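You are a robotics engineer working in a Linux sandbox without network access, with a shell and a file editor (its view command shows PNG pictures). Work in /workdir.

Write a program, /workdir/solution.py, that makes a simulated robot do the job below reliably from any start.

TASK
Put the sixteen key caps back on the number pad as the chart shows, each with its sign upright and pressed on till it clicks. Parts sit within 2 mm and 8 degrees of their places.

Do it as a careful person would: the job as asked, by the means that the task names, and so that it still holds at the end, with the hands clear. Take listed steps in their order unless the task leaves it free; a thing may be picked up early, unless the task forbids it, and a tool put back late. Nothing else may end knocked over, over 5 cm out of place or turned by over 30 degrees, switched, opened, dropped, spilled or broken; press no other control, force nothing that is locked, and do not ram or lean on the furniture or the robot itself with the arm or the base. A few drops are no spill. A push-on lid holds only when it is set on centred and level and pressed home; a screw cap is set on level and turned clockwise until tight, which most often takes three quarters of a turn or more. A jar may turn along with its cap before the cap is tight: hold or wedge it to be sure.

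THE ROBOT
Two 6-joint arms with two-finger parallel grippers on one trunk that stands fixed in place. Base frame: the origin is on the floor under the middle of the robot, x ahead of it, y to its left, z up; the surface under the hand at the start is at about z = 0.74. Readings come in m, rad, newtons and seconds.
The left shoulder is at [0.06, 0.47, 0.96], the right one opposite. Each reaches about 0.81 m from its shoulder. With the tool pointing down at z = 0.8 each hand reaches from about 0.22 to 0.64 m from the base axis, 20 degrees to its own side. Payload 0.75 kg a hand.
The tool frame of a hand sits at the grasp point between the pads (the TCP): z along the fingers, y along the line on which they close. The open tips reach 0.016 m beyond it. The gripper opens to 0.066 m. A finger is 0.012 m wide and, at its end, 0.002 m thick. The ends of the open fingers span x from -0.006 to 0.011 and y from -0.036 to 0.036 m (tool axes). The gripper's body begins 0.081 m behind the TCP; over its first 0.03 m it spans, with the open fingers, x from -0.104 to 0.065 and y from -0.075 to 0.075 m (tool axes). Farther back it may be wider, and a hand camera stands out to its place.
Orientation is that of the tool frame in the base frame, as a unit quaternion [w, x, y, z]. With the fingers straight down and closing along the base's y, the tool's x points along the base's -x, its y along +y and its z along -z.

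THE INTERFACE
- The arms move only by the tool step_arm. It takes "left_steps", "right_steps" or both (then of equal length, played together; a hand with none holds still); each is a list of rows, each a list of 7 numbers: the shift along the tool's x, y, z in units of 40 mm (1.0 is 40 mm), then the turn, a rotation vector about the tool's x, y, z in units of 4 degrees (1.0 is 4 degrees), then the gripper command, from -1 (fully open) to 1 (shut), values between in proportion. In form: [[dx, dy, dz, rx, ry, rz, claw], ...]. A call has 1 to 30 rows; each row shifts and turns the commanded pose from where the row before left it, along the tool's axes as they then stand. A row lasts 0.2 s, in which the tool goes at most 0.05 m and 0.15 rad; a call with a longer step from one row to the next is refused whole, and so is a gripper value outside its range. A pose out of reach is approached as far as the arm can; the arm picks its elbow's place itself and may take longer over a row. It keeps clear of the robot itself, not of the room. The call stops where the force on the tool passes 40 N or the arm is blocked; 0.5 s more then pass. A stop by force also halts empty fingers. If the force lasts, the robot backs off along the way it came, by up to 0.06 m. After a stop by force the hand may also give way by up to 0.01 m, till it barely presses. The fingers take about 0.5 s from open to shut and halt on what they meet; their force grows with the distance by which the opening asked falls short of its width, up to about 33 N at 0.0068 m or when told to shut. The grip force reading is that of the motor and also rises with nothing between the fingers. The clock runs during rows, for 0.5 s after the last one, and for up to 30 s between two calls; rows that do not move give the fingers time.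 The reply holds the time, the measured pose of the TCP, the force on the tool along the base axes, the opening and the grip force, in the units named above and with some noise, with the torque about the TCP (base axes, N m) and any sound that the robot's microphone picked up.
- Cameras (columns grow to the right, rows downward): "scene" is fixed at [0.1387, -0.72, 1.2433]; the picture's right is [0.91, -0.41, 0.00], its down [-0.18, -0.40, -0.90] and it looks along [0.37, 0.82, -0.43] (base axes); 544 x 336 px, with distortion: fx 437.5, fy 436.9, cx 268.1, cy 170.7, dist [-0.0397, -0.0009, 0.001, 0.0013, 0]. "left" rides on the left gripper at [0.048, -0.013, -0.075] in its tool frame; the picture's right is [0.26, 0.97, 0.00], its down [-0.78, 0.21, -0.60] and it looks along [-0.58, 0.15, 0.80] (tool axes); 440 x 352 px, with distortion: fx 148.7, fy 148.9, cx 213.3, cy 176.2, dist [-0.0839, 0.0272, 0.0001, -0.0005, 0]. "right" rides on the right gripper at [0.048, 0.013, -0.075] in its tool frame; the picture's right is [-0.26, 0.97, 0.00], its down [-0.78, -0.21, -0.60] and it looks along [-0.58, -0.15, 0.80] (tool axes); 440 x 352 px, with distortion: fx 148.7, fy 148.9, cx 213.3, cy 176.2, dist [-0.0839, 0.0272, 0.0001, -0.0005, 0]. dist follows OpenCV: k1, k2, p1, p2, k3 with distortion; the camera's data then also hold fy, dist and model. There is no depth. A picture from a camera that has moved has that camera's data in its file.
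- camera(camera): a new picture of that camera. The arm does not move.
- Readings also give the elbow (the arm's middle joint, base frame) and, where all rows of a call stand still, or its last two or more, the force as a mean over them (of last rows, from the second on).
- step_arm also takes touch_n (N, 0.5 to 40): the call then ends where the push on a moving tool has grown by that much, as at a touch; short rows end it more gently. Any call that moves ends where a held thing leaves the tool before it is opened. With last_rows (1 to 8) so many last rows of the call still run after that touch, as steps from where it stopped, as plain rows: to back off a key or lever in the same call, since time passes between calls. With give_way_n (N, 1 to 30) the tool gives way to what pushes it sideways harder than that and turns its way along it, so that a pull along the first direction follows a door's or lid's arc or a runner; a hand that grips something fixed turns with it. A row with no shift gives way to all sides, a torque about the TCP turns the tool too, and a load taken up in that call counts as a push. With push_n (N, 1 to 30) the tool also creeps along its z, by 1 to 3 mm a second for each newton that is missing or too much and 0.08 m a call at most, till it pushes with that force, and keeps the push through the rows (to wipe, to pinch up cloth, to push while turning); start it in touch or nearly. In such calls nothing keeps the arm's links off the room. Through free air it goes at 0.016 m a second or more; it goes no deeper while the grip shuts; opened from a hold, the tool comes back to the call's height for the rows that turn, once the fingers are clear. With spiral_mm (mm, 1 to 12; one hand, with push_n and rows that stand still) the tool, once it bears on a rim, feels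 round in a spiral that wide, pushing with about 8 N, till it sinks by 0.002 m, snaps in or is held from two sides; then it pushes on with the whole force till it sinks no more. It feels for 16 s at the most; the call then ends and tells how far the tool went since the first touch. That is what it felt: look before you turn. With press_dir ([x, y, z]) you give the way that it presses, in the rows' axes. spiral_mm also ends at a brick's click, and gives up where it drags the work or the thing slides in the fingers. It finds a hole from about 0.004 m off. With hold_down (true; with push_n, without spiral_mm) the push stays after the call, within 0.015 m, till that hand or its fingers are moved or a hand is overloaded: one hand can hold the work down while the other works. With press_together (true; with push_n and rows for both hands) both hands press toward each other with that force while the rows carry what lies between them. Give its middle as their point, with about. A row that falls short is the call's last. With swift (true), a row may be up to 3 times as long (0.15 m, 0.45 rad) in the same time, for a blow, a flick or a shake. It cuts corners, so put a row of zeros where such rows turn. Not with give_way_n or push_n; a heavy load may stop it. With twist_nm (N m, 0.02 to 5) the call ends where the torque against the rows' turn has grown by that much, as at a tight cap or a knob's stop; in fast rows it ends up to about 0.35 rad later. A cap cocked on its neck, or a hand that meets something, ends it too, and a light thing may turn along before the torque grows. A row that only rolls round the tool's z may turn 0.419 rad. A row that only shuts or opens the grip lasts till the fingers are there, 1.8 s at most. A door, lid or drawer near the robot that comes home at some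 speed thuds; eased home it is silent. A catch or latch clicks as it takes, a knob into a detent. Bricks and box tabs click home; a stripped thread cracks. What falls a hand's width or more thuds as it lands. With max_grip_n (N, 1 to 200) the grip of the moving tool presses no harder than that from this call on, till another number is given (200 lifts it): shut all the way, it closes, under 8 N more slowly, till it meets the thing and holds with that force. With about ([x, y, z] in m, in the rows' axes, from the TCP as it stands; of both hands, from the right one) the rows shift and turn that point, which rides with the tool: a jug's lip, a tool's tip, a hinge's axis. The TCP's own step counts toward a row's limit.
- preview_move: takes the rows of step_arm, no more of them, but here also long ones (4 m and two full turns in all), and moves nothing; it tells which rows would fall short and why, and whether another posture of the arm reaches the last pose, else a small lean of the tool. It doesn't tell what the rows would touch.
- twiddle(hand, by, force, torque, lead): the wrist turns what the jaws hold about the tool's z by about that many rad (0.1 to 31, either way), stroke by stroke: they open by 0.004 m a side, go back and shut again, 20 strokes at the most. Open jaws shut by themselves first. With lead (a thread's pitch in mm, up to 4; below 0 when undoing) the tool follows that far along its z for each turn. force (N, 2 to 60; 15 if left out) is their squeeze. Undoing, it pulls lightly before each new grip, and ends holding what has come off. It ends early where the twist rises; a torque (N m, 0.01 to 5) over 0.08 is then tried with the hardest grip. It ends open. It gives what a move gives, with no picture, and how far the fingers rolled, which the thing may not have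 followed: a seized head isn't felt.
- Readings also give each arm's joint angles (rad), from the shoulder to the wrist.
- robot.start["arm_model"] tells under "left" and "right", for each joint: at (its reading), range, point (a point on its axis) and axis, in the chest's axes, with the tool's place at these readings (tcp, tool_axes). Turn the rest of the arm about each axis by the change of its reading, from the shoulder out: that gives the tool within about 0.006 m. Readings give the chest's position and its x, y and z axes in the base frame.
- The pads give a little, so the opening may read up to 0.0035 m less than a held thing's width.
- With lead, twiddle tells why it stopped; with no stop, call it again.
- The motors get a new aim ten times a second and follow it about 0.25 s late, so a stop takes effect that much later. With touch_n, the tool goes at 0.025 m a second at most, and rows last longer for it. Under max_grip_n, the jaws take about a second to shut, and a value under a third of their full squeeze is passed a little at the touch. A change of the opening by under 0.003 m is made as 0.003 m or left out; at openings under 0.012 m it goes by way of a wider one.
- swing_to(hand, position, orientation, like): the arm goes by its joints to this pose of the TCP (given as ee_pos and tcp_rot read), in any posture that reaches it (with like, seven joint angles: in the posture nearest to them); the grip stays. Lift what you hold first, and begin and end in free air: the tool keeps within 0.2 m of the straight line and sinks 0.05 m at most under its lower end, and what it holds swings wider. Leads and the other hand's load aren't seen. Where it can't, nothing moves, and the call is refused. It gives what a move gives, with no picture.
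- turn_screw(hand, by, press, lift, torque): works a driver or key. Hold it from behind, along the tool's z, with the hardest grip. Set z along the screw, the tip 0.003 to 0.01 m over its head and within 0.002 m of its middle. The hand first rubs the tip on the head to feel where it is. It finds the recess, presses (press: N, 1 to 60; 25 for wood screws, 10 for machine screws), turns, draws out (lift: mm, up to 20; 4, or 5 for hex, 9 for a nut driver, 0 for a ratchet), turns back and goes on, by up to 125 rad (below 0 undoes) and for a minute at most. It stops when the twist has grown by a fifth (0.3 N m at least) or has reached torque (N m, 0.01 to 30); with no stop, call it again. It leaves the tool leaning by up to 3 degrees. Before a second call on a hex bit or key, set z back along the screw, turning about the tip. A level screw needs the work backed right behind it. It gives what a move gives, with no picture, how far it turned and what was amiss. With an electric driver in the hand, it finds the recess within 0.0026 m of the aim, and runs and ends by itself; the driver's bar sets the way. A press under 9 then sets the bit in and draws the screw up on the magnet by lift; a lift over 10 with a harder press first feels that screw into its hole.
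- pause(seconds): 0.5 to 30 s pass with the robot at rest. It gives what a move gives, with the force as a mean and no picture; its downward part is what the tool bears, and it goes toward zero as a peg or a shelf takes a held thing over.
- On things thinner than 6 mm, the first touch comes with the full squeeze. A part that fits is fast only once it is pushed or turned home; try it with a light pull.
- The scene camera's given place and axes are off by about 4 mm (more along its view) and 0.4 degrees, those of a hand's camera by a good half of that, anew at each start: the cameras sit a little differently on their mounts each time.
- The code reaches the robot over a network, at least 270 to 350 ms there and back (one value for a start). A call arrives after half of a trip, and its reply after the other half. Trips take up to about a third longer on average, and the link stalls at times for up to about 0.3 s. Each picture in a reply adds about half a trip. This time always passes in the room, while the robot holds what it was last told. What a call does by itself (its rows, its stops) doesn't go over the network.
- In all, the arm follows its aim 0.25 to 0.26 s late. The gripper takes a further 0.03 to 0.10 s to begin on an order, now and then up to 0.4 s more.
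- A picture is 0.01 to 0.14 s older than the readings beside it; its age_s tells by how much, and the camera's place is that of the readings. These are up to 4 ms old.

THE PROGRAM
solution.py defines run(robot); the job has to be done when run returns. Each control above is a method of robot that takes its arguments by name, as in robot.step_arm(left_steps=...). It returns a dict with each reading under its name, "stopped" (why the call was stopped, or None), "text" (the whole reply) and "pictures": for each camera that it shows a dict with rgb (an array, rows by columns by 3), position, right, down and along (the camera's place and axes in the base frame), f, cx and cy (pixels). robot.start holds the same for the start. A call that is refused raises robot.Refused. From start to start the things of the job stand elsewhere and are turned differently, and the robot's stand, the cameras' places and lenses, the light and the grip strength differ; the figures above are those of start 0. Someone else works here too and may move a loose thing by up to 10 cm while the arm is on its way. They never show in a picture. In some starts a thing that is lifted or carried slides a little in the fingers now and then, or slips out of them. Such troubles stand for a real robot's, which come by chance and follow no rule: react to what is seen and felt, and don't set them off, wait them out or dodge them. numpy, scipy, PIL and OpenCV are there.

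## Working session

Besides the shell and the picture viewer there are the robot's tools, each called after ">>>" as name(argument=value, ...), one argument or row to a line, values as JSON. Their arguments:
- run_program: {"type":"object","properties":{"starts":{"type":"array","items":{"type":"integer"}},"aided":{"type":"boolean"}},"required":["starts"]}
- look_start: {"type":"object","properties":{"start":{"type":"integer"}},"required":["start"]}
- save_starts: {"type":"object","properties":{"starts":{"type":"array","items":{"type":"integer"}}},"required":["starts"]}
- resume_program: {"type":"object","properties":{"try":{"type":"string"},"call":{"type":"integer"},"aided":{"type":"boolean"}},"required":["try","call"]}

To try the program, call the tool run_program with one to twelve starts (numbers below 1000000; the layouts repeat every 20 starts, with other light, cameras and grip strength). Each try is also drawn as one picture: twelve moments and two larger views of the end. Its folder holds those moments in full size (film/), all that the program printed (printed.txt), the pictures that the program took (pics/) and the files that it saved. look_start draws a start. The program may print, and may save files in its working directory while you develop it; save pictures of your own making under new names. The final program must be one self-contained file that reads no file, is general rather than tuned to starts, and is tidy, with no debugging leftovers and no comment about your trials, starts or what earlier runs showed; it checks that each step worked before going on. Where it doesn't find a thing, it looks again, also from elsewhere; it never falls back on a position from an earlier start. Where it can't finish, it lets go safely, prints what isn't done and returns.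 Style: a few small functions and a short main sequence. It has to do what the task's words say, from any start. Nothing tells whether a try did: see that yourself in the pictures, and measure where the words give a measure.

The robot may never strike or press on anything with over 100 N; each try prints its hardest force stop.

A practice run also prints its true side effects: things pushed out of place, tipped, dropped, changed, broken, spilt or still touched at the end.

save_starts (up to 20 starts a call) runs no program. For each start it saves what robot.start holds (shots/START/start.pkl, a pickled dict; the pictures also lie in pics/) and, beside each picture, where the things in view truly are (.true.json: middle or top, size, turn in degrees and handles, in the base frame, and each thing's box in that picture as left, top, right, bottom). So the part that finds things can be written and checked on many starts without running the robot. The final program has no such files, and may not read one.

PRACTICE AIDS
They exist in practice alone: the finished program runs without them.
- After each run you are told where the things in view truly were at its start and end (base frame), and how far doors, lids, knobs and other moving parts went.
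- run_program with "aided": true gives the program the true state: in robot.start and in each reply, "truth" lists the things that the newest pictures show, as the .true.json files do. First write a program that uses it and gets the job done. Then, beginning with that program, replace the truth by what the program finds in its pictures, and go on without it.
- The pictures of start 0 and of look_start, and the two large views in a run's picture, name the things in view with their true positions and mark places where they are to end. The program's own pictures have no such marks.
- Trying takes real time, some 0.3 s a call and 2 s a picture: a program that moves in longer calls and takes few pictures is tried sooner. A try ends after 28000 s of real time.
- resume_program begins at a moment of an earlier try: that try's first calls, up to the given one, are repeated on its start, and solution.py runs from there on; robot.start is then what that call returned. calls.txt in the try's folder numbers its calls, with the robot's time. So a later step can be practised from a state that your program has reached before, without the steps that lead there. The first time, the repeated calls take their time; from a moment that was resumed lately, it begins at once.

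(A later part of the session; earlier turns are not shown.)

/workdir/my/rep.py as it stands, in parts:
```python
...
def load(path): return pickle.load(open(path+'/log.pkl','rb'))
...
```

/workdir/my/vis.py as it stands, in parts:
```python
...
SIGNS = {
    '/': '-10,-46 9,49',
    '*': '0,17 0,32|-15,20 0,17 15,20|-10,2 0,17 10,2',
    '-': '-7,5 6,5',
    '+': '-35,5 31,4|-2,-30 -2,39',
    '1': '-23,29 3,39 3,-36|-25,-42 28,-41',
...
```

```bash
cd /workdir && cat my/job.py my/spy.py
```

```text
# ---------------------------------------------------------------- the loose caps

TRAVEL = 44  # height of the fingertips between places
SHALLOW, DEEP = 3.4, 5.5  # how far the fingertips reach down a cap's sides, to mount it and to move it on the mat
ORDER = sorted(SIGNS, key=lambda key: (np.ceil(CHART[key][0]), CHART[key][1]))  # far rows first, each from the left
MAT = (np.eye(4), block((0, 0), -9, -3, 2000))
LOOKOUTS = [(-100, -130), (-35, -140), (-100, 130), (-35, 140), (30, -110), (30, 120), (-140, -40), (-140, 60), (20, 0),
            (-140, -210), (-140, 210), (0, -215), (0, 215), (-190, -130), (-190, 130)]
SPOTS = [(-85, y) for y in (25, 0, 50, -25, 75, -50)] + [(x, y) for y in (-90, 90, -130, 130) for x in (-35, 35, -85, 0)]


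class Cap:
    """A loose cap: where it was last seen, and the mean of what its sign looked like."""

    def __init__(self, pose, units):
        self.pose, self.units, self.fit = pose, units, 0.0
        self.scores, self.weight = np.zeros((len(SIGNS), 4)), 1e-9

    def follow(self, view):
        """Find the cap near its known place, and read its sign; False if it is not there."""
        pose, self.fit, _ = track(view, [(cap_block(self.units), CAP)], self.pose, (4, 4, 0.3, 0.003, 0.003, 0.15))
        scores = read_sign(view, pose, self.units)
        if self.fit < 0.55 or (abs(pose[:2, 3]) < CASE / 2 + 5).all():
            return False
        self.pose = frame((*pose[:2, 3], CAP_HEIGHT), (0, 0, twist(pose)[5]))
        if scores is not None:
            weight = scores.max() ** 8 * (100 / norm((pose - view.place)[:3, 3])) ** 4
            self.weight += weight
            self.scores += (scores - self.scores) * weight / self.weight
        return True

    def merits(self):
        """The scores with a small bonus for standing upright, which tells a 6 from a 9."""
        return self.scores + 0.05 * np.cos(twist(self.pose)[5] + np.arange(4) * np.pi / 2)

    def upright(self, key):
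        return self.pose @ yawed(90 * self.merits()[list(SIGNS).index(key)].argmax())


def update_caps(caps, view):
    """Follow the known caps that are in sight, forget those that are gone, and add new ones."""
    for cap in list(caps):
        near = norm((cap.pose - view.place)[:2, 3]) < 130
        if near and view.patch(cap.pose, np.arange(-11, 12, 2))[1].all() and not cap.follow(view):
            note('forget', at=cap.pose[:2, 3], fit=cap.fit)  #dev
            caps.remove(cap)
    for pose, units in bright_spots(view):
        cap, rivals = Cap(pose, units), [other for other in caps if norm((pose - other.pose)[:2, 3]) < 14]
        if all(sum(other.units) != sum(units) for other in rivals) and cap.follow(view) and all(cap.fit > other.fit for other in rivals):
            caps[:] = [other for other in caps if other not in rivals] + [cap]


def name_caps(caps, keys):
    """Share the keys out among the caps by their signs; an unclear sign counts only when no cap is missing."""
    if not caps:
        return {}
    merits = np.array([cap.merits().max(1) for cap in caps])
    wanted = merits[:, [list(SIGNS).index(key) for key in keys]]
    pairs = zip(*linear_sum_assignment((wanted - 0.3).clip(0), maximize=True))
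    return {keys[k]: caps[c] for c, k in pairs if wanted[c, k] > (0.35 if len(caps) == len(keys) else max(0.75, merits[c].max() - 0.04))}


def clearance(points, blocks):
    """The least distance from points to blocks, each given with its pose and taken as its bounding box."""
    least = 99
    for pose, corners in blocks:
        local = moved(inv(pose), points)
        least = min(least, norm(np.maximum(corners.min(0) - local, local - corners.max(0)).clip(0), axis=1).min())
    return least


def hand_points(hand, opening):
    """Points on the fingers' edges and on the lowest edge of the gripper's body."""
    corners = np.array([corners for corners, _ in finger_blocks(opening)])
    fingers = np.linspace(corners[:, :4], corners[:, 4:], 12).reshape(-1, 3)
    return moved(hand, np.vstack([fingers, np.linspace((-104, -75, -81), (-104, 75, -81), 20)]))


class Grip:
    """A way to hold a cap: by which arm, turned by how many quarters from its sign, and leaning how far."""

    def __init__(self, arm, key, quarter, lean):
        self.arm, self.key, self.turn, self.lean = arm, key, yawed(90 * quarter), lean
        self.units = UNITS[key][::(-1) ** quarter]
        self.width = np.ptp(cap_block(self.units)[:, 1])
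        self.cap = inv(leaning((-1, 0, -SHALLOW), lean))  # the cap, turned like the hand, in the tool frame

    def hand(self, cap):
        """The hand's pose that has the held cap at this pose."""
        return cap @ self.turn @ inv(self.cap)

    def reaches(self, cap):
        return self.arm.reaches(self.hand(cap), up(TRAVEL + SHALLOW - cap[2, 3]) @ self.hand(cap))

    def opening(self, cap, blocks):
        """The widest fair opening at which the fingers round a cap at this pose clear all else, or None."""
        fair = (self.width + spare for spare in (14, 9, 5))
        lowest = up(SHALLOW - CAP_HEIGHT) @ self.hand(cap)
        return next((wide for wide in fair if clearance(hand_points(lowest, wide), blocks) > (wide - self.width) / 5), None)


# ---------------------------------------------------------------- the job

class Job:
    def __init__(self, robot):
        self.arms = [Arm(robot, 'right'), Arm(robot, 'left')]
        self.mounted, self.caps, self.grip = {'Num'}, [], None

    @property
    def missing(self):
        return [key for key in ORDER if key not in self.mounted]

    def prepare(self):
        for arm in self.arms:
            self.make_room(arm)
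            arm.calibrate()

    def make_room(self, arm):
        for other in self.arms:
            if other is not arm:
                other.park()

    def travel(self, arm, goal, *then, newtons=0):
        """Rise, cross over at the travel height, and go on to any further poses."""
        self.make_room(arm)
        rise = TRAVEL - moved(arm.pose, TIP)[2]
        arm.go(*[up(rise) @ arm.pose] * int(rise > 5), up(max(0, TRAVEL - moved(goal, TIP)[2])) @ goal, *then, newtons=newtons)

    def look(self, arm):
        view = arm.look(self.mounted)
        update_caps(self.caps, view)
        return view

    def survey(self, keys):
        """Look over the mat from one place after another, till the caps of these keys are found."""
        for x, y in LOOKOUTS:
            if set(keys) <= set(name_caps(self.caps, self.missing)):
                return
            views = itertools.product(self.arms[::1 if y < 50 else -1], (leaning((x, y, TRAVEL), lean) for lean in (30, 20, 35, 10)))
            arm, goal = next(((arm, goal) for arm, goal in views if arm.reaches(goal)), (None, None))
            if arm:
                arm.jaws(60, now=False)
                self.travel(arm, goal)
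                self.look(arm)
                note('survey', x, y, ' '.join(name_caps(self.caps, self.missing)), len(self.caps))  #dev

    def obstacles(self, key):
        own = name_caps(self.caps, self.missing).get(key)
        return ([MAT] + [(np.eye(4), corners) for corners, _ in pad_blocks(self.mounted)]
                + [(cap.pose, cap_block(cap.units)) for cap in self.caps if cap is not own])

    def grips(self, key, cap, blocks):
        """Grips that can take a cap at this pose, the plainest first, each with the pose to aim at and the opening."""
        for quarter, lean, skew, arm in itertools.product((0, 1, 3, 2), (30, 25, 35, 20, 12), (0, -8, 8, -16, 16), self.arms):
            grip, aimed = Grip(arm, key, quarter, lean), cap @ yawed(skew)
            if abs(skew) <= 16 * (3 - max(UNITS[key])) / 2 and grip.reaches(aimed) and (opening := grip.opening(aimed, blocks)):
                yield grip, aimed, opening

    def plan(self, key, cap):
        """A grip that takes the cap to its seat, or else one that takes it to a better place on the mat, and that place."""
        blocks, few = self.obstacles(key), 12
        options = list(itertools.islice(self.grips(key, cap, blocks), few))
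        for grip, aimed, opening in options:
            if grip.reaches(seat(key)):
                return grip, aimed, opening, None
        for grip, aimed, opening in options:
            if (spot := self.free_spot(grip, blocks)) is not None and norm(gap(spot, cap) / (30, 30, 30, 1, 1, 0.3)) > 1:
                return grip, aimed, opening, spot
        raise Trouble('no grip is free and in reach')

    def free_spot(self, grip, blocks):
        for yaw, at in itertools.product((0, -30, 30, -60, 60, -90, 90), SPOTS):
            spot = yawed(yaw, (*at, CAP_HEIGHT))
            roomy = clearance(moved(spot, cap_block(UNITS[grip.key])), blocks[1:]) > 10
            if roomy and grip.opening(spot, blocks) and grip.reaches(spot):
                return spot
        return None

    def approach(self, key):
        """Bring a hand over the key's cap till a fresh look shows it there; gives the plan for it."""
        for _ in range(5):
            self.survey([key])
            cap = name_caps(self.caps, self.missing).get(key)
            if cap is None:
                break
            expected = cap.upright(key)
            grip, aimed, _, _ = self.plan(key, expected)
            grip.arm.jaws(grip.width + 30, now=False)
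            self.travel(grip.arm, grip.hand(aimed @ grip.turn @ frame((-12, 0, 0)) @ inv(grip.turn)))
            self.look(grip.arm)
            if name_caps(self.caps, self.missing).get(key) is cap:
                plan = self.plan(key, cap.upright(key))
                note('cap', key, d=deg(gap(cap.upright(key), expected)), at=deg(twist(cap.upright(key))), fit=cap.fit, score=cap.scores[list(SIGNS).index(key)].max(), arm=plan[0].arm.side, lean=plan[0].lean)  #dev
                if plan[0].arm is grip.arm:
                    return cap, *plan
        raise Trouble('its cap is not found')

    def pick(self, cap, grip, aimed, opening, shallow):
        """Grip the cap and lift it. A shallow grip is measured up from the mat."""
        arm, goal = grip.arm, grip.hand(aimed)
        arm.jaws(opening, now=False)
        if shallow:
            arm.go(up(SHALLOW + 12) @ goal, up(SHALLOW - CAP_HEIGHT - 1) @ goal, newtons=3)
            arm.touched(0)
            arm.go(up(2.5) @ goal)
            arm.settle(goal, TIP, (2, 2.5, 0.8))
        else:
            arm.go(up(SHALLOW + 12) @ goal, up(SHALLOW - DEEP) @ goal)
            arm.settle(up(SHALLOW - DEEP) @ goal, TIP, (3, 3, 2))
        before = moved(inv(aimed @ grip.turn) @ arm.pose, TIP)  #dev
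        arm.jaws(0)
        self.caps.remove(cap)
        self.grip = grip
        hand = inv(aimed @ grip.turn) @ arm.pose
        x, _, z = moved(hand, TIP)
        grip.cap = inv(leaning((x, 0, z), np.degrees(np.arcsin(hand[0, 2]))))
        note('shut', opening=arm.opening, before=before, tip=moved(hand, TIP), width=grip.width)  #dev
        self.check_hold(grip)
        arm.go(up(TRAVEL - moved(arm.pose, TIP)[2]) @ arm.pose)
        self.see_held(grip)

    def check_hold(self, grip):
        if not -7 < grip.arm.opening - grip.width < 2:
            raise Trouble('the fingers do not hold the cap')

    def see_held(self, grip):
        """Check that the cap is in the fingers, and measure how it sits there."""
        arm, body = grip.arm, cap_block(grip.units)
        self.check_hold(grip)
        view = arm.look(self.mounted, moved(grip.cap, body))
        view.hidden[:] = 0
        nearer = finger_blocks(arm.opening)[int(arm.camera[1, 3] < 0)][0]
        view.paint(view.hidden, moved(inv(arm.camera), nearer), 255, 3)
        pose, fit, _ = track(view, [(body, TOP)], arm.pose @ grip.cap, (1.5, 0.15, 0.3, 0.01, 0.05, 0.02), search=2)
        note('held', d=deg(twist(inv(arm.pose @ grip.cap) @ pose)), fit=fit, opening=arm.opening)  #dev
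        if fit < 0.6:
            raise Trouble('the cap has shifted in the fingers')
        grip.cap = inv(arm.pose) @ pose

    def put_down(self, grip, spot):
        arm = grip.arm
        self.travel(arm, grip.hand(spot), up(-0.5) @ grip.hand(spot), newtons=2)
        note('down', at=deg(gap(arm.pose @ grip.cap, spot)), F=arm.force, opening=arm.opening)  #dev
        self.caps.append(Cap(spot, UNITS[grip.key]))
        self.let_go(arm, 12, (0, 0, 12))

    def let_go(self, arm, wider, away):
        """Open the fingers, draw them away, and look from a little behind."""
        self.grip = None
        arm.jaws(arm.opening + wider)
        clear = frame(away) @ arm.pose
        arm.go(clear, up(max(5, TRAVEL - moved(clear, TIP)[2])) @ clear)
        arm.jaws(60)
        return self.look(arm)

    def mount(self, grip):
        """Set the held cap on its stem and press till it clicks."""
        arm, key, hover = grip.arm, grip.key, grip.hand(seat(grip.key, STEM + CAP_HEIGHT + 4.5))
        self.travel(arm, hover, hover)
        arm.clicked = False
        where = lambda: moved(arm.pose, point) - seat(key, -CAP_HEIGHT)[:3, 3]  #dev
        for search in (2.5, 3, 4):
            self.see_held(grip)
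            point = moved(grip.cap, (0, 0, -CAP_HEIGHT))
            arm.send(arm.correction(grip.hand(seat(key, SEATED + 2)), point))
            note('land', key, at=where(), F=arm.force)  #dev
            arm.press(13, search)
            note('pressed', key, at=where(), F=arm.force, clicked=arm.clicked)  #dev
            if arm.clicked:
                self.mounted.add(key)
                return self.let_go(arm, 3.1, (-6 - 9 * UNITS[key][0], 0, 5))
            arm.go(hover)
        raise Trouble('the cap does not go onto its stem')

    def seated(self, view, key):
        pose, fit, _ = track(view, [(cap_block(UNITS[key]), TOP)], seat(key), (2, 2, 0.3, 0.01, 0.01, 0.1), search=2)
        scores = read_sign(view, pose, UNITS[key])
        note('seated', key, d=deg(gap(pose, seat(key))), fit=fit, score=None if scores is None else scores[list(SIGNS).index(key)])  #dev
        return fit > 0.5 and norm(gap(pose, seat(key))[:2]) < 2

    def fit_key(self, key):
        """Take the key's cap to its seat, by way of a nearer place on the mat if need be."""
        for _ in range(4):
            cap, grip, aimed, opening, spot = self.approach(key)
            self.pick(cap, grip, aimed, opening, shallow=spot is None)
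            if spot is None:
                self.seated(self.mount(grip), key)
                return
            self.put_down(grip, spot)

    def recover(self):
        """After trouble: lay down what is held, open the hand and lift it."""
        grip = self.grip
        if grip is None:
            return
        try:
            self.check_hold(grip)
            self.put_down(grip, self.free_spot(grip, self.obstacles(grip.key)))
        except Trouble:
            self.let_go(grip.arm, 12, (0, 0, 5))


def main(robot):
    job = Job(robot)
    job.prepare()
    job.survey(job.missing)
    for key in ORDER:
        for _ in range(2):
            if key in job.missing and key in KEYS:
                try:
                    job.fit_key(key)
                except Trouble as trouble:
                    print(f'Key {key}: {trouble}')
                    note('TROUBLE', key, str(trouble))  #dev
                    job.recover()
    for arm in job.arms:
        arm.park()
    print('Not done:', ' '.join(job.missing))


import pickle as _pickle, time as _time
np.set_printoptions(precision=2, suppress=True, linewidth=200)
LOG = []
KEYS = list(SIGNS)
OFFSET = lambda key, attempt: (0, 0)


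def note(*words, quiet=False, **values):
    LOG.append(('note', words, values))
    if words[0] != 'go' and not quiet:
        with open('notes.txt', 'a') as f:
            print('[%d]' % Spy.calls, *words, *(f'{k}={np.round(v, 2) if not isinstance(v, (str, type(None), bool)) else v}' for k, v in values.items()), file=f)


def deg(x):
    return np.r_[x[:3], np.degrees(x[3:])]


class Spy:
    calls = 0

    def __init__(self, robot):
        self.robot, self.start, self.Refused = robot, robot.start, robot.Refused
        LOG.append(('start', {}, self.strip(robot.start)))

    def strip(self, reply):
        out = dict(reply)
        out['pictures'] = {c: {**p, 'rgb': cv2.imencode('.png', p['rgb'])[1]} for c, p in reply['pictures'].items()}
        return out

    def __getattr__(self, name):
        def call(**args):
            try:
                reply = getattr(self.robot, name)(**args)
            except self.Refused as e:
                note('REFUSED', name, str(e))
                raise
            Spy.calls += 1
            LOG.append((name, args, self.strip(reply)))
            extra = {k: v for k, v in reply.items() if not k.startswith(('left', 'right', 'chest', 'time', 'text', 'pictures', 'taken', 'truth')) and v}
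            if extra.get('heard', 'snap') != 'snap' or extra.get('stopped') and 'it sank and bears' not in extra['stopped']:
                note('REPLY', name, str(extra.get('heard')), str(extra.get('stopped')))
            return reply
        return call


def run(robot):
    t0 = _time.time()
    try:
        main(Spy(robot))
    finally:
        _pickle.dump(LOG, open('log.pkl', 'wb'))
        print('real', round(_time.time() - t0), 'cpu', round(_time.process_time()))
```

```bash
cd /workdir && ls runs | tail -20 && cat my/rep.py my/shots.py my/heard.py && sed -n '1,400p' runs/014_start3/notes.txt | tail -60
```

```text
010_start1
011_start0
011_start10
011_start11
011_start2
011_start3
011_start5
011_start7
011_start8
012_start0
012_start1
013_start0
013_start1
013_start2
014_start3
014_start4
014_start5
014_start6
014_start7
014_start8
import sys; sys.path.insert(0,'/workdir/my')
from dev import *
for _f in ('vis','arm','job','spy'): exec(open(f'/workdir/my/{_f}.py').read())
def note(*w,quiet=False,**v):
    if not quiet and w[0]!='go': print(*w,*(f'{k}={np.round(x, 2) if not isinstance(x, (str, type(None), bool)) else x}' for k,x in v.items()))
def unpack(r):
    r=dict(r); r['pictures']={c:{**p,'rgb':cv2.imdecode(p['rgb'],1)} for c,p in r['pictures'].items()}; return r
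class Fake:
    def __init__(s,start): s.start=unpack(start)
def load(path): return pickle.load(open(path+'/log.pkl','rb'))
def views(path):
    out=[]; n=0
    for e in load(path):
        n+=e[0] in('camera','step_arm','swing_to','pause')
        if e[0]=='camera': pic=e[2]
        if e[0]=='view':
            v=View(unpack(pic)['pictures'][e[1]]); I=e[2]; v.place=I['place']; v.side=e[1]; v.info=I; v.call=n
            cam=I['camera'] if 'camera' in I else inv(I['tool']); v.camera=cam
            for hull, side in itertools.product(GRIPPER, (1, -1)): v.paint(v.hidden, moved(inv(cam), (hull + (0, I['opening'] / 2, 0)) * (1, side, 1)), 255, 3)
            out.append(v)
    return out
TRUE={'/':(.582,.093,-94),'*':(.520,-.192,-85),'-':(.452,.038,-77),'+':(.455,.092,-85),'7':(.454,-.2465,-81),'8':(.522,.143,-85),'9':(.521,.042,-93),'4':(.587,-.191,-100),'5':(.452,.145,-79),'6':(.517,-.247,-94),'1':(.457,-.194,-86),'2':(.523,-.142,-79),'3':(.453,-.141,-80),'0':(.5175,.096,-90),'Del':(.584,.043,-91),'Enter':(.586,-.142,-96)}
TRUE={k:np.array([x*1000-520,y*1000+50,a+90]) for k,(x,y,a) in TRUE.items()}
def who(at):
    k=min(TRUE,key=lambda k:np.hypot(*(TRUE[k][:2]-at[:2]))); return k if np.hypot(*(TRUE[k][:2]-at[:2]))<9 else None
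from rep import *
V=views(sys.argv[1]); want=list(map(int,sys.argv[2:]))
ims=[]
for v in V:
    if v.call in want:
        c=v.pixels(moved(inv(v.camera),[(0,0,16)]))[0].astype(int)
        x0,y0=np.clip(c-(80,95),0,(280,192))
        im=cv2.resize(v.rgb[y0:y0+160,x0:x0+160],None,fx=2.6,fy=2.6,interpolation=cv2.INTER_CUBIC)
        cv2.putText(im,str(v.call),(4,16),0,.6,(255,255,0),2); ims.append(im)
sheet(ims,3)
from rep import *
n=0
for e in load(sys.argv[1]):
    if e[0] in('camera','step_arm','swing_to','pause'):
        n+=1
        if e[2].get('heard'): print(n,e[0],e[2]['heard'],e[2]['time'],{k:(len(v) if k.endswith('steps') else '') for k,v in e[1].items()})
[299] pressed 2 at=[ 2.97  0.54 32.17] F=0.8 clicked=False
[301] held d=[-0.12 -0.03 -0.01 -0.01  0.11 -0.07] fit=1.0 opening=13.3
[302] land 2 at=[ 0.88  0.41 33.4 ] F=5.6
[304] REPLY swing_to None stopped (right hand): the held thing left the tool; the commanded pose is now the measured one
[304] TROUBLE 2 stopped (right hand): the held thing left the tool; the commanded pose is now the measured one
[311] survey -100 -130 3 Enter 0 Del 4
[313] survey -35 -140 3 Enter 0 Del 4
[316] survey -100 130 3 Enter 0 Del 4
[318] survey -35 140 3 Enter 0 Del 4
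[321] survey 30 -110 3 Enter 0 Del 4
[324] survey 30 120 3 Enter 0 Del 4
[327] survey -140 -40 3 Enter 0 Del 4
[330] survey -140 60 3 Enter 0 Del 4
[333] survey 20 0 3 Enter 0 Del 4
[335] survey -140 -210 3 Enter 0 Del 4
[338] survey -140 210 3 Enter 0 Del 4
[341] survey 0 -215 3 Enter 0 Del 4
[344] survey 0 215 3 Enter 0 Del 4
[347] survey -190 -130 3 Enter 0 Del 4
[350] survey -190 130 3 Enter 0 Del 4
[350] TROUBLE 2 its cap is not found
[353] cap 3 d=[ 0.57 -0.25  0.    0.    0.    0.21] at=[-66.67 -91.69  10.     0.     0.    10.21] fit=0.84 score=0.97 arm=right lean=30
[354] touch tip=[-66.71 -88.72   1.38] F=6.3
[359] shut opening=13.8 before=[-0.38 -0.48 -3.51] tip=[-0.05 -0.57 -2.72] width=18.0
[361] held d=[ 0.46 -0.08 -0.01 -0.03 -0.38 -0.18] fit=1.0 opening=13.8
[363] held d=[-0.01 -0.07 -0.   -0.02 -0.18 -0.14] fit=0.88 opening=13.8
[364] land 3 at=[ 0.71  0.16 31.04] F=2.6
[366] pressed 3 at=[ 1.26  0.37 29.84] F=0.2 clicked=True
[370] seated 3 d=[ 0.12 -0.16  0.02  0.01  0.    0.6 ] fit=1.0 score=[0.97 0.14 0.65 0.22]
[373] cap 0 d=[-0.25 -0.57  0.    0.    0.    0.1 ] at=[ -2.31 145.87  10.     0.     0.    -0.19] fit=0.93 score=0.97 arm=left lean=30
[374] touch tip=[ -3.99 143.33   0.77] F=14.8
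[378] shut opening=33.3 before=[-0.5  -0.1  -3.44] tip=[-1.24  0.5  -3.22] width=37.05
[380] held d=[-0.17  0.02  0.06 -0.01  0.33 -0.05] fit=1.0 opening=33.3
[382] held d=[ 0.01  0.07  0.02  0.05 -0.42 -0.01] fit=1.0 opening=33.3
[383] land 0 at=[ 1.37 -0.47 31.91] F=6.7
[385] pressed 0 at=[ 0.8   0.19 29.18] F=-0.6 clicked=True
[389] seated 0 d=[-0.05  0.71  0.08 -0.05  0.02 -0.38] fit=0.89 score=[ 0.97 -1.    0.96 -1.  ]
[391] cap Del d=[ 0.05 -0.47  0.    0.    0.    0.17] at=[63.9  92.08 10.    0.    0.   -1.49] fit=0.98 score=0.88 arm=left lean=30
[395] shut opening=14.8 before=[-0.73  0.46 -5.91] tip=[ 0.59  0.32 -1.54] width=18.0
[397] held d=[ 0.37 -0.11  0.14 -0.04 -0.35  0.21] fit=0.86 opening=14.8
[398] down at=[ 2.13  0.9  -3.43  0.1  -0.15  0.26] F=3.3 opening=14.8
[405] cap Del d=[0.1  0.24 0.   0.   0.   0.77] at=[-82.7   26.07  10.     0.     0.     1.96] fit=0.95 score=0.94 arm=right lean=30
[406] touch tip=[-83.7   28.65   1.1 ] F=12.3
[412] shut opening=13.8 before=[-0.62  1.33 -2.98] tip=[-0.12  1.38 -1.97] width=18.0
[414] held d=[ 0.29 -0.07  0.   -0.02 -0.07 -0.4 ] fit=0.96 opening=13.8
[416] held d=[-0.07 -0.06  0.01 -0.02 -0.03 -0.47] fit=0.96 opening=13.8
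[417] land Del at=[ 0.23 -0.39 31.57] F=1.9
[419] pressed Del at=[ 0.47 -0.42 29.79] F=-0.7 clicked=True
[423] seated Del d=[ 0.13 -0.23  0.02  0.01  0.01  0.54] fit=1.0 score=[0.95 0.06 0.8  0.05]
[425] cap Enter d=[0.19 0.23 0.   0.   0.   0.1 ] at=[ 66.75 -91.85  10.     0.     0.    -6.3 ] fit=0.93 score=0.96 arm=right lean=30
[426] touch tip=[ 65.45 -90.54   1.34] F=7.3
[433] shut opening=13.8 before=[-0.85  0.75 -3.74] tip=[ 0.14  1.06 -1.61] width=18.0
[435] held d=[-0.15  0.02  0.04 -0.    0.11 -0.44] fit=0.79 opening=13.8
[437] held d=[-0.13 -0.03  0.1  -0.03  0.01 -0.16] fit=0.98 opening=13.8
[438] land Enter at=[ 0.45 -0.25 32.02] F=4.1
[440] pressed Enter at=[ 2.    0.82 30.52] F=1.5 clicked=False
[442] held d=[-0.1   0.04 -0.02  0.01  0.9  -0.29] fit=1.0 opening=13.5
[443] land Enter at=[ 0.58  0.67 33.24] F=4.0
[445] pressed Enter at=[ 0.23  0.26 30.16] F=-1.0 clicked=True
[449] seated Enter d=[-0.2  -0.12  0.03 -0.   -0.08  1.11] fit=1.0 score=[ 0.94 -1.    0.94 -1.  ]
```

```bash
cd /workdir && awk -F'[][]' '$2>=280 && $2<=305' runs/014_start3/notes.txt; echo; awk -F'[][]' '$2>=192 && $2<=260' runs/014_start8/notes.txt; echo; awk -F'[][]' '$2>=368 && $2<=410' runs/014_start7/notes.txt
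```

```text
[281] cap 2 d=[-0.13 -0.28  0.    0.    0.    0.31] at=[  2.46 -91.97  10.     0.     0.    11.23] fit=0.95 score=0.97 arm=right lean=30
[282] touch tip=[  2.63 -91.5    1.22] F=7.8
[287] shut opening=13.5 before=[ 0.15  0.25 -3.17] tip=[ 1.4   0.09 -1.07] width=18.0
[289] held d=[ 0.19 -0.04  0.02 -0.01  0.05 -0.56] fit=0.73 opening=13.5
[291] held d=[-0.03 -0.11 -0.03 -0.04 -0.22 -0.16] fit=1.0 opening=13.5
[292] land 2 at=[ 0.71 -0.28 32.35] F=3.2
[294] pressed 2 at=[ 2.51  0.46 30.39] F=1.1 clicked=False
[296] held d=[-0.33 -0.03 -0.01 -0.01  0.42 -0.29] fit=1.0 opening=13.3
[297] land 2 at=[ 1.17  0.69 33.35] F=2.2
[299] pressed 2 at=[ 2.97  0.54 32.17] F=0.8 clicked=False
[301] held d=[-0.12 -0.03 -0.01 -0.01  0.11 -0.07] fit=1.0 opening=13.3
[302] land 2 at=[ 0.88  0.41 33.4 ] F=5.6
[304] REPLY swing_to None stopped (right hand): the held thing left the tool; the commanded pose is now the measured one
[304] TROUBLE 2 stopped (right hand): the held thing left the tool; the commanded pose is now the measured one

[197] cap 5 d=[-0.48 -0.14  0.    0.    0.    0.35] at=[-85.35  25.55  10.     0.     0.    -0.08] fit=0.98 score=0.95 arm=right lean=30
[198] touch tip=[-85.85  26.91   0.57] F=6.4
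[200] shut opening=14.0 before=[-2.37 -0.96 -3.56] tip=[-2.73 -0.86 -2.9 ] width=18.0
[202] held d=[ 0.12 -0.06 -0.   -0.02 -0.58  0.18] fit=1.0 opening=14.0
[204] held d=[-0.01 -0.06  0.   -0.02 -0.39 -0.02] fit=1.0 opening=14.0
[205] land 5 at=[ 0.27  3.95 39.34] F=8.3
[207] pressed 5 at=[-0.48 -0.44 29.64] F=-1.4 clicked=False
[209] held d=[ 1.44  0.06  0.06  0.03 -0.43  0.25] fit=0.65 opening=14.0
[210] land 5 at=[ 0.69  0.46 32.75] F=1.4
[212] pressed 5 at=[ 1.53  0.3  28.98] F=-1.6 clicked=False
[214] held d=[-0.08  0.05  0.04  0.02 -0.38  0.39] fit=0.65 opening=14.0
[215] land 5 at=[ 0.15  0.92 32.63] F=2.0
[217] pressed 5 at=[ 0.62 -0.93 29.06] F=0.7 clicked=False
[218] TROUBLE 5 the cap does not go onto its stem
[219] down at=[ 1.13 -1.88  0.3  -0.02 -0.05 -0.47] F=5.5 opening=13.8
[225] cap 5 d=[-0.57  0.04  0.    0.    0.   -1.29] at=[-84.41  24.17  10.     0.     0.    -1.03] fit=0.98 score=0.97 arm=right lean=30
[226] touch tip=[-87.79  26.15   0.73] F=7.2
[233] shut opening=14.0 before=[-1.45  0.   -3.81] tip=[-1.13 -0.07 -3.31] width=18.0
[235] held d=[ 0.3  -0.06  0.   -0.02 -0.03 -0.38] fit=1.0 opening=14.0
[237] held d=[-0.03 -0.02  0.03 -0.01  0.05 -0.26] fit=1.0 opening=14.0
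[238] land 5 at=[ 0.38 -0.03 30.76] F=2.0
[240] pressed 5 at=[ 1.19  0.45 29.38] F=-0.2 clicked=True
[244] seated 5 d=[ 0.13 -0.06  0.01  0.   -0.01  1.11] fit=1.0 score=[0.96 0.22 0.88 0.19]
[246] cap 6 d=[-0.18 -0.13  0.    0.    0.    0.29] at=[  -2.8  -196.32   10.      0.      0.     -4.1 ] fit=0.98 score=0.97 arm=right lean=30
[247] touch tip=[  -2.45 -194.05    0.21] F=5.5
[249] shut opening=13.8 before=[-1.05  0.49 -3.19] tip=[-0.22 -0.04 -2.43] width=18.0
[251] held d=[ 1.23 -0.07 -0.01 -0.02 -0.37 -0.13] fit=1.0 opening=13.8
[252] REPLY step_arm None stopped in row 6 (right hand): the held thing left the tool; the commanded pose is now the measured one
[252] TROUBLE 6 stopped in row 6 (right hand): the held thing left the tool; the commanded pose is now the measured one
[259] survey -100 -130 2 1 3 Enter 0 + Del 7

[370] seated Del d=[ 0.17 -0.07  0.02  0.01 -0.01 -1.24] fit=1.0 score=[ 0.97 -0.02  0.87 -0.03]
[372] cap Enter d=[ 0.09 -0.59  0.    0.    0.    0.23] at=[ 66.33 -92.27  10.     0.     0.    -6.43] fit=0.85 score=0.96 arm=right lean=30
[373] touch tip=[ 64.78 -91.04   0.15] F=7.3
[376] shut opening=14.1 before=[-0.57 -0.05 -3.78] tip=[ 0.21 -0.83 -3.54] width=18.0
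[378] held d=[-0.09 -0.01  0.01  0.   -0.17  0.03] fit=0.86 opening=14.1
[380] held d=[-0.23 -0.03  0.06 -0.02 -0.39  0.04] fit=1.0 opening=14.1
[381] land Enter at=[ 0.62 -0.57 32.96] F=4.8
[383] pressed Enter at=[ 0.73 -0.38 30.46] F=-2.2 clicked=False
[385] held d=[ 0.06  0.06 -0.01  0.04  0.45 -0.64] fit=0.91 opening=14.1
[386] land Enter at=[ 2.63  0.84 33.9 ] F=3.6
[388] pressed Enter at=[ 1.64  0.71 30.57] F=0.4 clicked=False
[390] held d=[ 0.08  0.05 -0.02  0.03  0.65 -0.62] fit=0.98 opening=14.1
[391] land Enter at=[ 1.46  1.11 34.3 ] F=2.6
[393] pressed Enter at=[ 0.91  0.41 30.35] F=-0.5 clicked=False
[394] TROUBLE Enter the cap does not go onto its stem
[395] down at=[-0.19 -1.3   1.35 -0.32 -0.17 -0.06] F=9.7 opening=14.1
[401] cap Enter d=[0.13 0.05 0.   0.   0.   0.46] at=[-85.35  -1.62  10.     0.     0.     0.5 ] fit=0.85 score=0.95 arm=right lean=30
[402] touch tip=[-86.41   0.18   1.34] F=7.9
[405] shut opening=13.9 before=[-1.48  0.49 -3.24] tip=[-1.   -0.82 -3.22] width=18.0
[407] held d=[-0.68  0.    0.02  0.01 -0.28  0.16] fit=0.82 opening=13.9
[409] held d=[-0.27 -0.09  0.05 -0.01 -0.12 -0.21] fit=0.93 opening=13.9
[410] land Enter at=[ 0.38 -0.2  32.07] F=1.8
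```

```bash
cd /workdir && cat > my/presses.py <<'E'
from rep import *
import re
for run in sys.argv[1:]:
    n=0
    for e in load(run):
        if e[0] in('camera','step_arm','swing_to','pause'):
            n+=1
            if 'spiral_mm' in e[1]:
                print(run[-6:],n,e[1]['spiral_mm'],e[2].get('heard'),'|',e[2]['stopped'],'|',[l for l in e[2]['text'].split('\n') if 'spiral' in l or 'since' in l][:0], round(e[2]['time']-t,1))
            t=e[2]['time']
E
cd my && python presses.py ../runs/014_start3 ../runs/014_start8 | cut -c1-330
```

```text
Traceback (most recent call last):
  File "/workdir/my/presses.py", line 10, in <module>
    t=e[2]['time']
      ~~~~^^^^^^^^
KeyError: 'time'
```

```bash
cd /workdir/my && sed -i "s/t=e\[2\]\['time'\]$/t=e[2].get('time',0) or t/; s/^    n=0/    n=0; t=0/" presses.py && python presses.py ../runs/014_start3 ../runs/014_start8 ../runs/014_start7| cut -c1-300
```

```text
start3 39 2.5 snap | stopped in row 2 (right hand): it sank and bears again, or is held from two sides; the commanded pose is now the measured one | [] 2.4
start3 58 2.5 snap | stopped in row 2 (right hand): it sank and bears again, or is held from two sides; the commanded pose is now the measured one | [] 2.3
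start3 75 2.5 snap | stopped in row 2 (right hand): it sank and bears again, or is held from two sides; the commanded pose is now the measured one | [] 2.5
start3 93 2.5 snap | stopped in row 2 (right hand): it sank and bears again, or is held from two sides; the commanded pose is now the measured one | [] 4.2
start3 125 2.5 snap | stopped in row 2 (right hand): it sank and bears again, or is held from two sides; the commanded pose is now the measured one | [] 5.4
start3 161 2.5 snap | stopped in row 2 (right hand): it sank and bears again, or is held from two sides; the commanded pose is now the measured one | [] 3.1
start3 177 2.5 snap | stopped in row 2 (right hand): it sank and bears again, or is held from two sides; the commanded pose is now the measured one | [] 2.6
start3 206 2.5 snap | stopped in row 2 (right hand): it sank and bears again, or is held from two sides; the commanded pose is now the measured one | [] 2.4
start3 226 2.5 snap | stopped in row 2 (right hand): it sank and bears again, or is held from two sides; the commanded pose is now the measured one | [] 2.3
start3 256 2.5 snap | stopped in row 2 (right hand): it sank and bears again, or is held from two sides; the commanded pose is now the measured one | [] 7.7
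start3 274 2.5 snap | stopped in row 2 (right hand): it sank and bears again, or is held from two sides; the commanded pose is now the measured one | [] 7.4
start3 293 2.5 None | stopped in row 2 (right hand): it sank and bears again, or is held from two sides; the commanded pose is now the measured one | [] 6.6
start3 298 3 None | stopped in row 2 (right hand): it sank and bears again, or is held from two sides; the commanded pose is now the measured one | [] 6.6
start3 303 4 snap | stopped in row 2 (right hand): it sank and bears again, or is held from two sides; the commanded pose is now the measured one | [] 12.5
start3 365 2.5 snap | stopped in row 2 (right hand): it sank and bears again, or is held from two sides; the commanded pose is now the measured one | [] 2.3
start3 384 2.5 snap | stopped in row 2 (left hand): it sank and bears again, or is held from two sides; the commanded pose is now the measured one | [] 6.6
start3 418 2.5 snap | stopped in row 2 (right hand): it sank and bears again, or is held from two sides; the commanded pose is now the measured one | [] 2.1
start3 439 2.5 None | stopped in row 2 (right hand): it sank and bears again, or is held from two sides; the commanded pose is now the measured one | [] 8.4
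start3 444 3 snap | stopped in row 2 (right hand): it sank and bears again, or is held from two sides; the commanded pose is now the measured one | [] 13.8
start8 39 2.5 snap | stopped in row 2 (right hand): it sank and bears again, or is held from two sides; the commanded pose is now the measured one | [] 2.6
start8 60 2.5 snap | stopped in row 2 (right hand): it sank and bears again, or is held from two sides; the commanded pose is now the measured one | [] 2.7
start8 76 2.5 snap | stopped in row 2 (right hand): it sank and bears again, or is held from two sides; the commanded pose is now the measured one | [] 5.4
start8 94 2.5 snap | stopped in row 2 (right hand): it sank and bears again, or is held from two sides; the commanded pose is now the measured one | [] 2.5
start8 126 2.5 snap | stopped in row 2 (right hand): it sank and bears again, or is held from two sides; the commanded pose is now the measured one | [] 4.9
start8 160 2.5 snap | stopped in row 2 (right hand): it sank and bears again, or is held from two sides; the commanded pose is now the measured one | [] 4.8
start8 176 2.5 snap | stopped in row 2 (right hand): it sank and bears again, or is held from two sides; the commanded pose is now the measured one | [] 2.1
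start8 206 2.5 None | stopped in row 2 (right hand): it sank and bears again, or is held from two sides; the commanded pose is now the measured one | [] 5.5
start8 211 3 None | None | [] 17.7
start8 216 4 None | None | [] 17.9
start8 239 2.5 snap | stopped in row 2 (right hand): it sank and bears again, or is held from two sides; the commanded pose is now the measured one | [] 2.6
start8 323 2.5 snap | stopped in row 2 (right hand): it sank and bears again, or is held from two sides; the commanded pose is now the measured one | [] 2.2
start8 341 2.5 snap | stopped in row 2 (right hand): it sank and bears again, or is held from two sides; the commanded pose is now the measured one | [] 7.8
start8 361 2.5 snap | stopped in row 2 (right hand): it sank and bears again, or is held from two sides; the commanded pose is now the measured one | [] 2.8
start8 379 2.5 snap | stopped in row 2 (right hand): it sank and bears again, or is held from two sides; the commanded pose is now the measured one | [] 5.7
start8 403 2.5 snap | stopped in row 2 (left hand): it sank and bears again, or is held from two sides; the commanded pose is now the measured one | [] 2.4
start8 435 2.5 snap | stopped in row 2 (right hand): it sank and bears again, or is held from two sides; the commanded pose is now the measured one | [] 8.5
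start8 452 2.5 snap | stopped in row 2 (right hand): it sank and bears again, or is held from two sides; the commanded pose is now the measured one | [] 2.1
start7 40 2.5 snap | stopped in row 2 (right hand): it sank and bears again, or is held from two sides; the commanded pose is now the measured one | [] 2.6
start7 58 2.5 snap | stopped in row 2 (right hand): it sank and bears again, or is held from two sides; the commanded pose is now the measured one | [] 5.9
start7 74 2.5 snap | stopped in row 2 (right hand): it sank and bears again, or is held from two sides; the commanded pose is now the measured one | [] 2.2
start7 92 2.5 snap | stopped in row 2 (right hand): it sank and bears again, or is held from two sides; the commanded pose is now the measured one | [] 5.2
start7 127 2.5 snap | stopped in row 2 (right hand): it sank and bears again, or is held from two sides; the commanded pose is now the measured one | [] 3.6
start7 159 2.5 snap | stopped in row 2 (right hand): it sank and bears again, or is held from two sides; the commanded pose is now the measured one | [] 2.8
start7 176 2.5 snap | stopped in row 2 (right hand): it sank and bears again, or is held from two sides; the commanded pose is now the measured one | [] 2.7
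start7 205 2.5 snap | stopped in row 2 (right hand): it sank and bears again, or is held from two sides; the commanded pose is now the measured one | [] 5.3
start7 224 2.5 snap | stopped in row 2 (right hand): it sank and bears again, or is held from two sides; the commanded pose is now the measured one | [] 2.7
start7 256 2.5 snap | stopped in row 2 (right hand): it sank and bears again, or is held from two sides; the commanded pose is now the measured one | [] 2.1
start7 274 2.5 snap | stopped in row 2 (right hand): it sank and bears again, or is held from two sides; the commanded pose is now the measured one | [] 5.3
start7 295 2.5 snap | stopped in row 2 (right hand): it sank and bears again, or is held from two sides; the commanded pose is now the measured one | [] 5.2
start7 313 2.5 snap | stopped in row 2 (right hand): it sank and bears again, or is held from two sides; the commanded pose is now the measured one | [] 5.1
start7 332 2.5 snap | stopped in row 2 (left hand): it sank and bears again, or is held from two sides; the commanded pose is now the measured one | [] 9.3
start7 365 2.5 snap | stopped in row 2 (right hand): it sank and bears again, or is held from two sides; the commanded pose is now the measured one | [] 2.0
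start7 382 2.5 None | None | [] 17.6
start7 387 3 None | None | [] 17.5
start7 392 4 None | None | [] 17.7
start7 411 2.5 snap | stopped in row 2 (right hand): it sank and bears again, or is held from two sides; the commanded pose is now the measured one | [] 2.4
```

```bash
cd /workdir/my && python shots.py ../runs/014_start8 202 204 209 214 235 237
```

```text
(no output)
```

View /workdir/my/a.png

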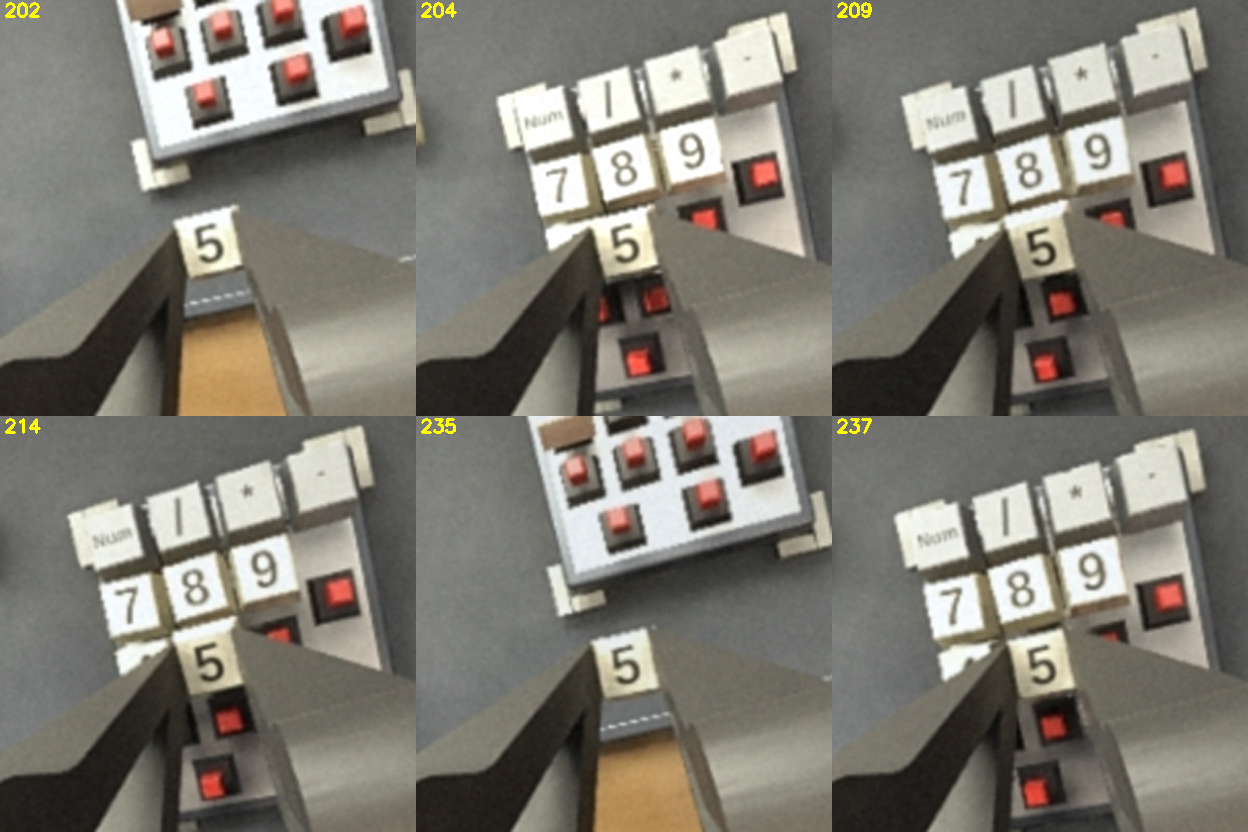

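```bash
cd /workdir/my && cat > t18.py <<'E'
from rep import *
run=sys.argv[1]; idx=list(SIGNS)
order=['/','*','-','+','7','8','9','4','5','6','1','2','3','0','Del','Enter']
a,b=int(sys.argv[2]),int(sys.argv[3])
n=0
for e in load(run):
    if e[0] in('camera','step_arm','swing_to','pause'):
        n+=1
        if a<=n<=b and e[0]=='camera':
            for t in e[2].get('truth',[]) if not isinstance(e[2].get('truth'),dict) else sum(e[2]['truth'].values(),[]):
                s=str(t)
                if len(sys.argv)<5 or re.search(sys.argv[4],s): print(n,s[:400])
E
sed -i '1a import re' t18.py; python t18.py ../runs/014_start8 209 209
```

```text
209 {'name': 'key cap', 'centre': [0.559, -0.039, 0.773], 'size': [0.018, 0.018, 0.01], 'yaw': -89.0, 'tilt': 0, 'foot_top_z': [0.767, 0.778]}
209 {'name': 'key cap', 'centre': [0.559, -0.058, 0.773], 'size': [0.018, 0.018, 0.01], 'yaw': -89.0, 'tilt': 0, 'foot_top_z': [0.767, 0.778]}
209 {'name': 'key cap', 'centre': [0.559, -0.077, 0.773], 'size': [0.018, 0.018, 0.01], 'yaw': -89.0, 'tilt': 0, 'foot_top_z': [0.767, 0.778]}
209 {'name': 'key cap', 'centre': [0.456, 0.093, 0.753], 'size': [0.018, 0.037, 0.01], 'yaw': -85.0, 'tilt': 0, 'foot_top_z': [0.748, 0.758]}
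209 {'name': 'key cap', 'centre': [0.54, -0.02, 0.773], 'size': [0.018, 0.018, 0.01], 'yaw': -92.0, 'tilt': 0, 'foot_top_z': [0.767, 0.778]}
209 {'name': 'key cap', 'centre': [0.54, -0.039, 0.773], 'size': [0.018, 0.018, 0.01], 'yaw': -88.0, 'tilt': 0, 'foot_top_z': [0.767, 0.778]}
209 {'name': 'key cap', 'centre': [0.54, -0.058, 0.773], 'size': [0.018, 0.018, 0.01], 'yaw': -90.0, 'tilt': 0, 'foot_top_z': [0.767, 0.778]}
209 {'name': 'key cap', 'centre': [0.521, -0.02, 0.773], 'size': [0.018, 0.018, 0.01], 'yaw': -91.0, 'tilt': 0, 'foot_top_z': [0.767, 0.778]}
209 {'name': 'key cap', 'centre': [0.52, -0.039, 0.781], 'size': [0.018, 0.018, 0.01], 'yaw': -89.0, 'tilt': 12, 'foot_top_z': [0.774, 0.788]}
209 {'name': 'key cap', 'centre': [0.519, -0.245, 0.753], 'size': [0.018, 0.018, 0.01], 'yaw': -94.0, 'tilt': 0, 'foot_top_z': [0.748, 0.758]}
209 {'name': 'key cap', 'centre': [0.458, -0.193, 0.753], 'size': [0.018, 0.018, 0.01], 'yaw': -86.0, 'tilt': 0, 'foot_top_z': [0.748, 0.758]}
209 {'name': 'key cap', 'centre': [0.524, -0.141, 0.753], 'size': [0.018, 0.018, 0.01], 'yaw': -79.0, 'tilt': 0, 'foot_top_z': [0.748, 0.758]}
209 {'name': 'key cap', 'centre': [0.454, -0.14, 0.753], 'size': [0.018, 0.018, 0.01], 'yaw': -80.0, 'tilt': 0, 'foot_top_z': [0.748, 0.758]}
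209 {'name': 'key cap', 'centre': [0.519, 0.097, 0.753], 'size': [0.037, 0.018, 0.01], 'yaw': -90.0, 'tilt': 0, 'foot_top_z': [0.748, 0.758]}
209 {'name': 'key cap', 'centre': [0.585, 0.044, 0.753], 'size': [0.018, 0.018, 0.01], 'yaw': -91.0, 'tilt': 0, 'foot_top_z': [0.748, 0.758]}
209 {'name': 'key cap', 'centre': [0.588, -0.14, 0.753], 'size': [0.018, 0.037, 0.01], 'yaw': -96.0, 'tilt': 0, 'foot_top_z': [0.748, 0.758]}
```

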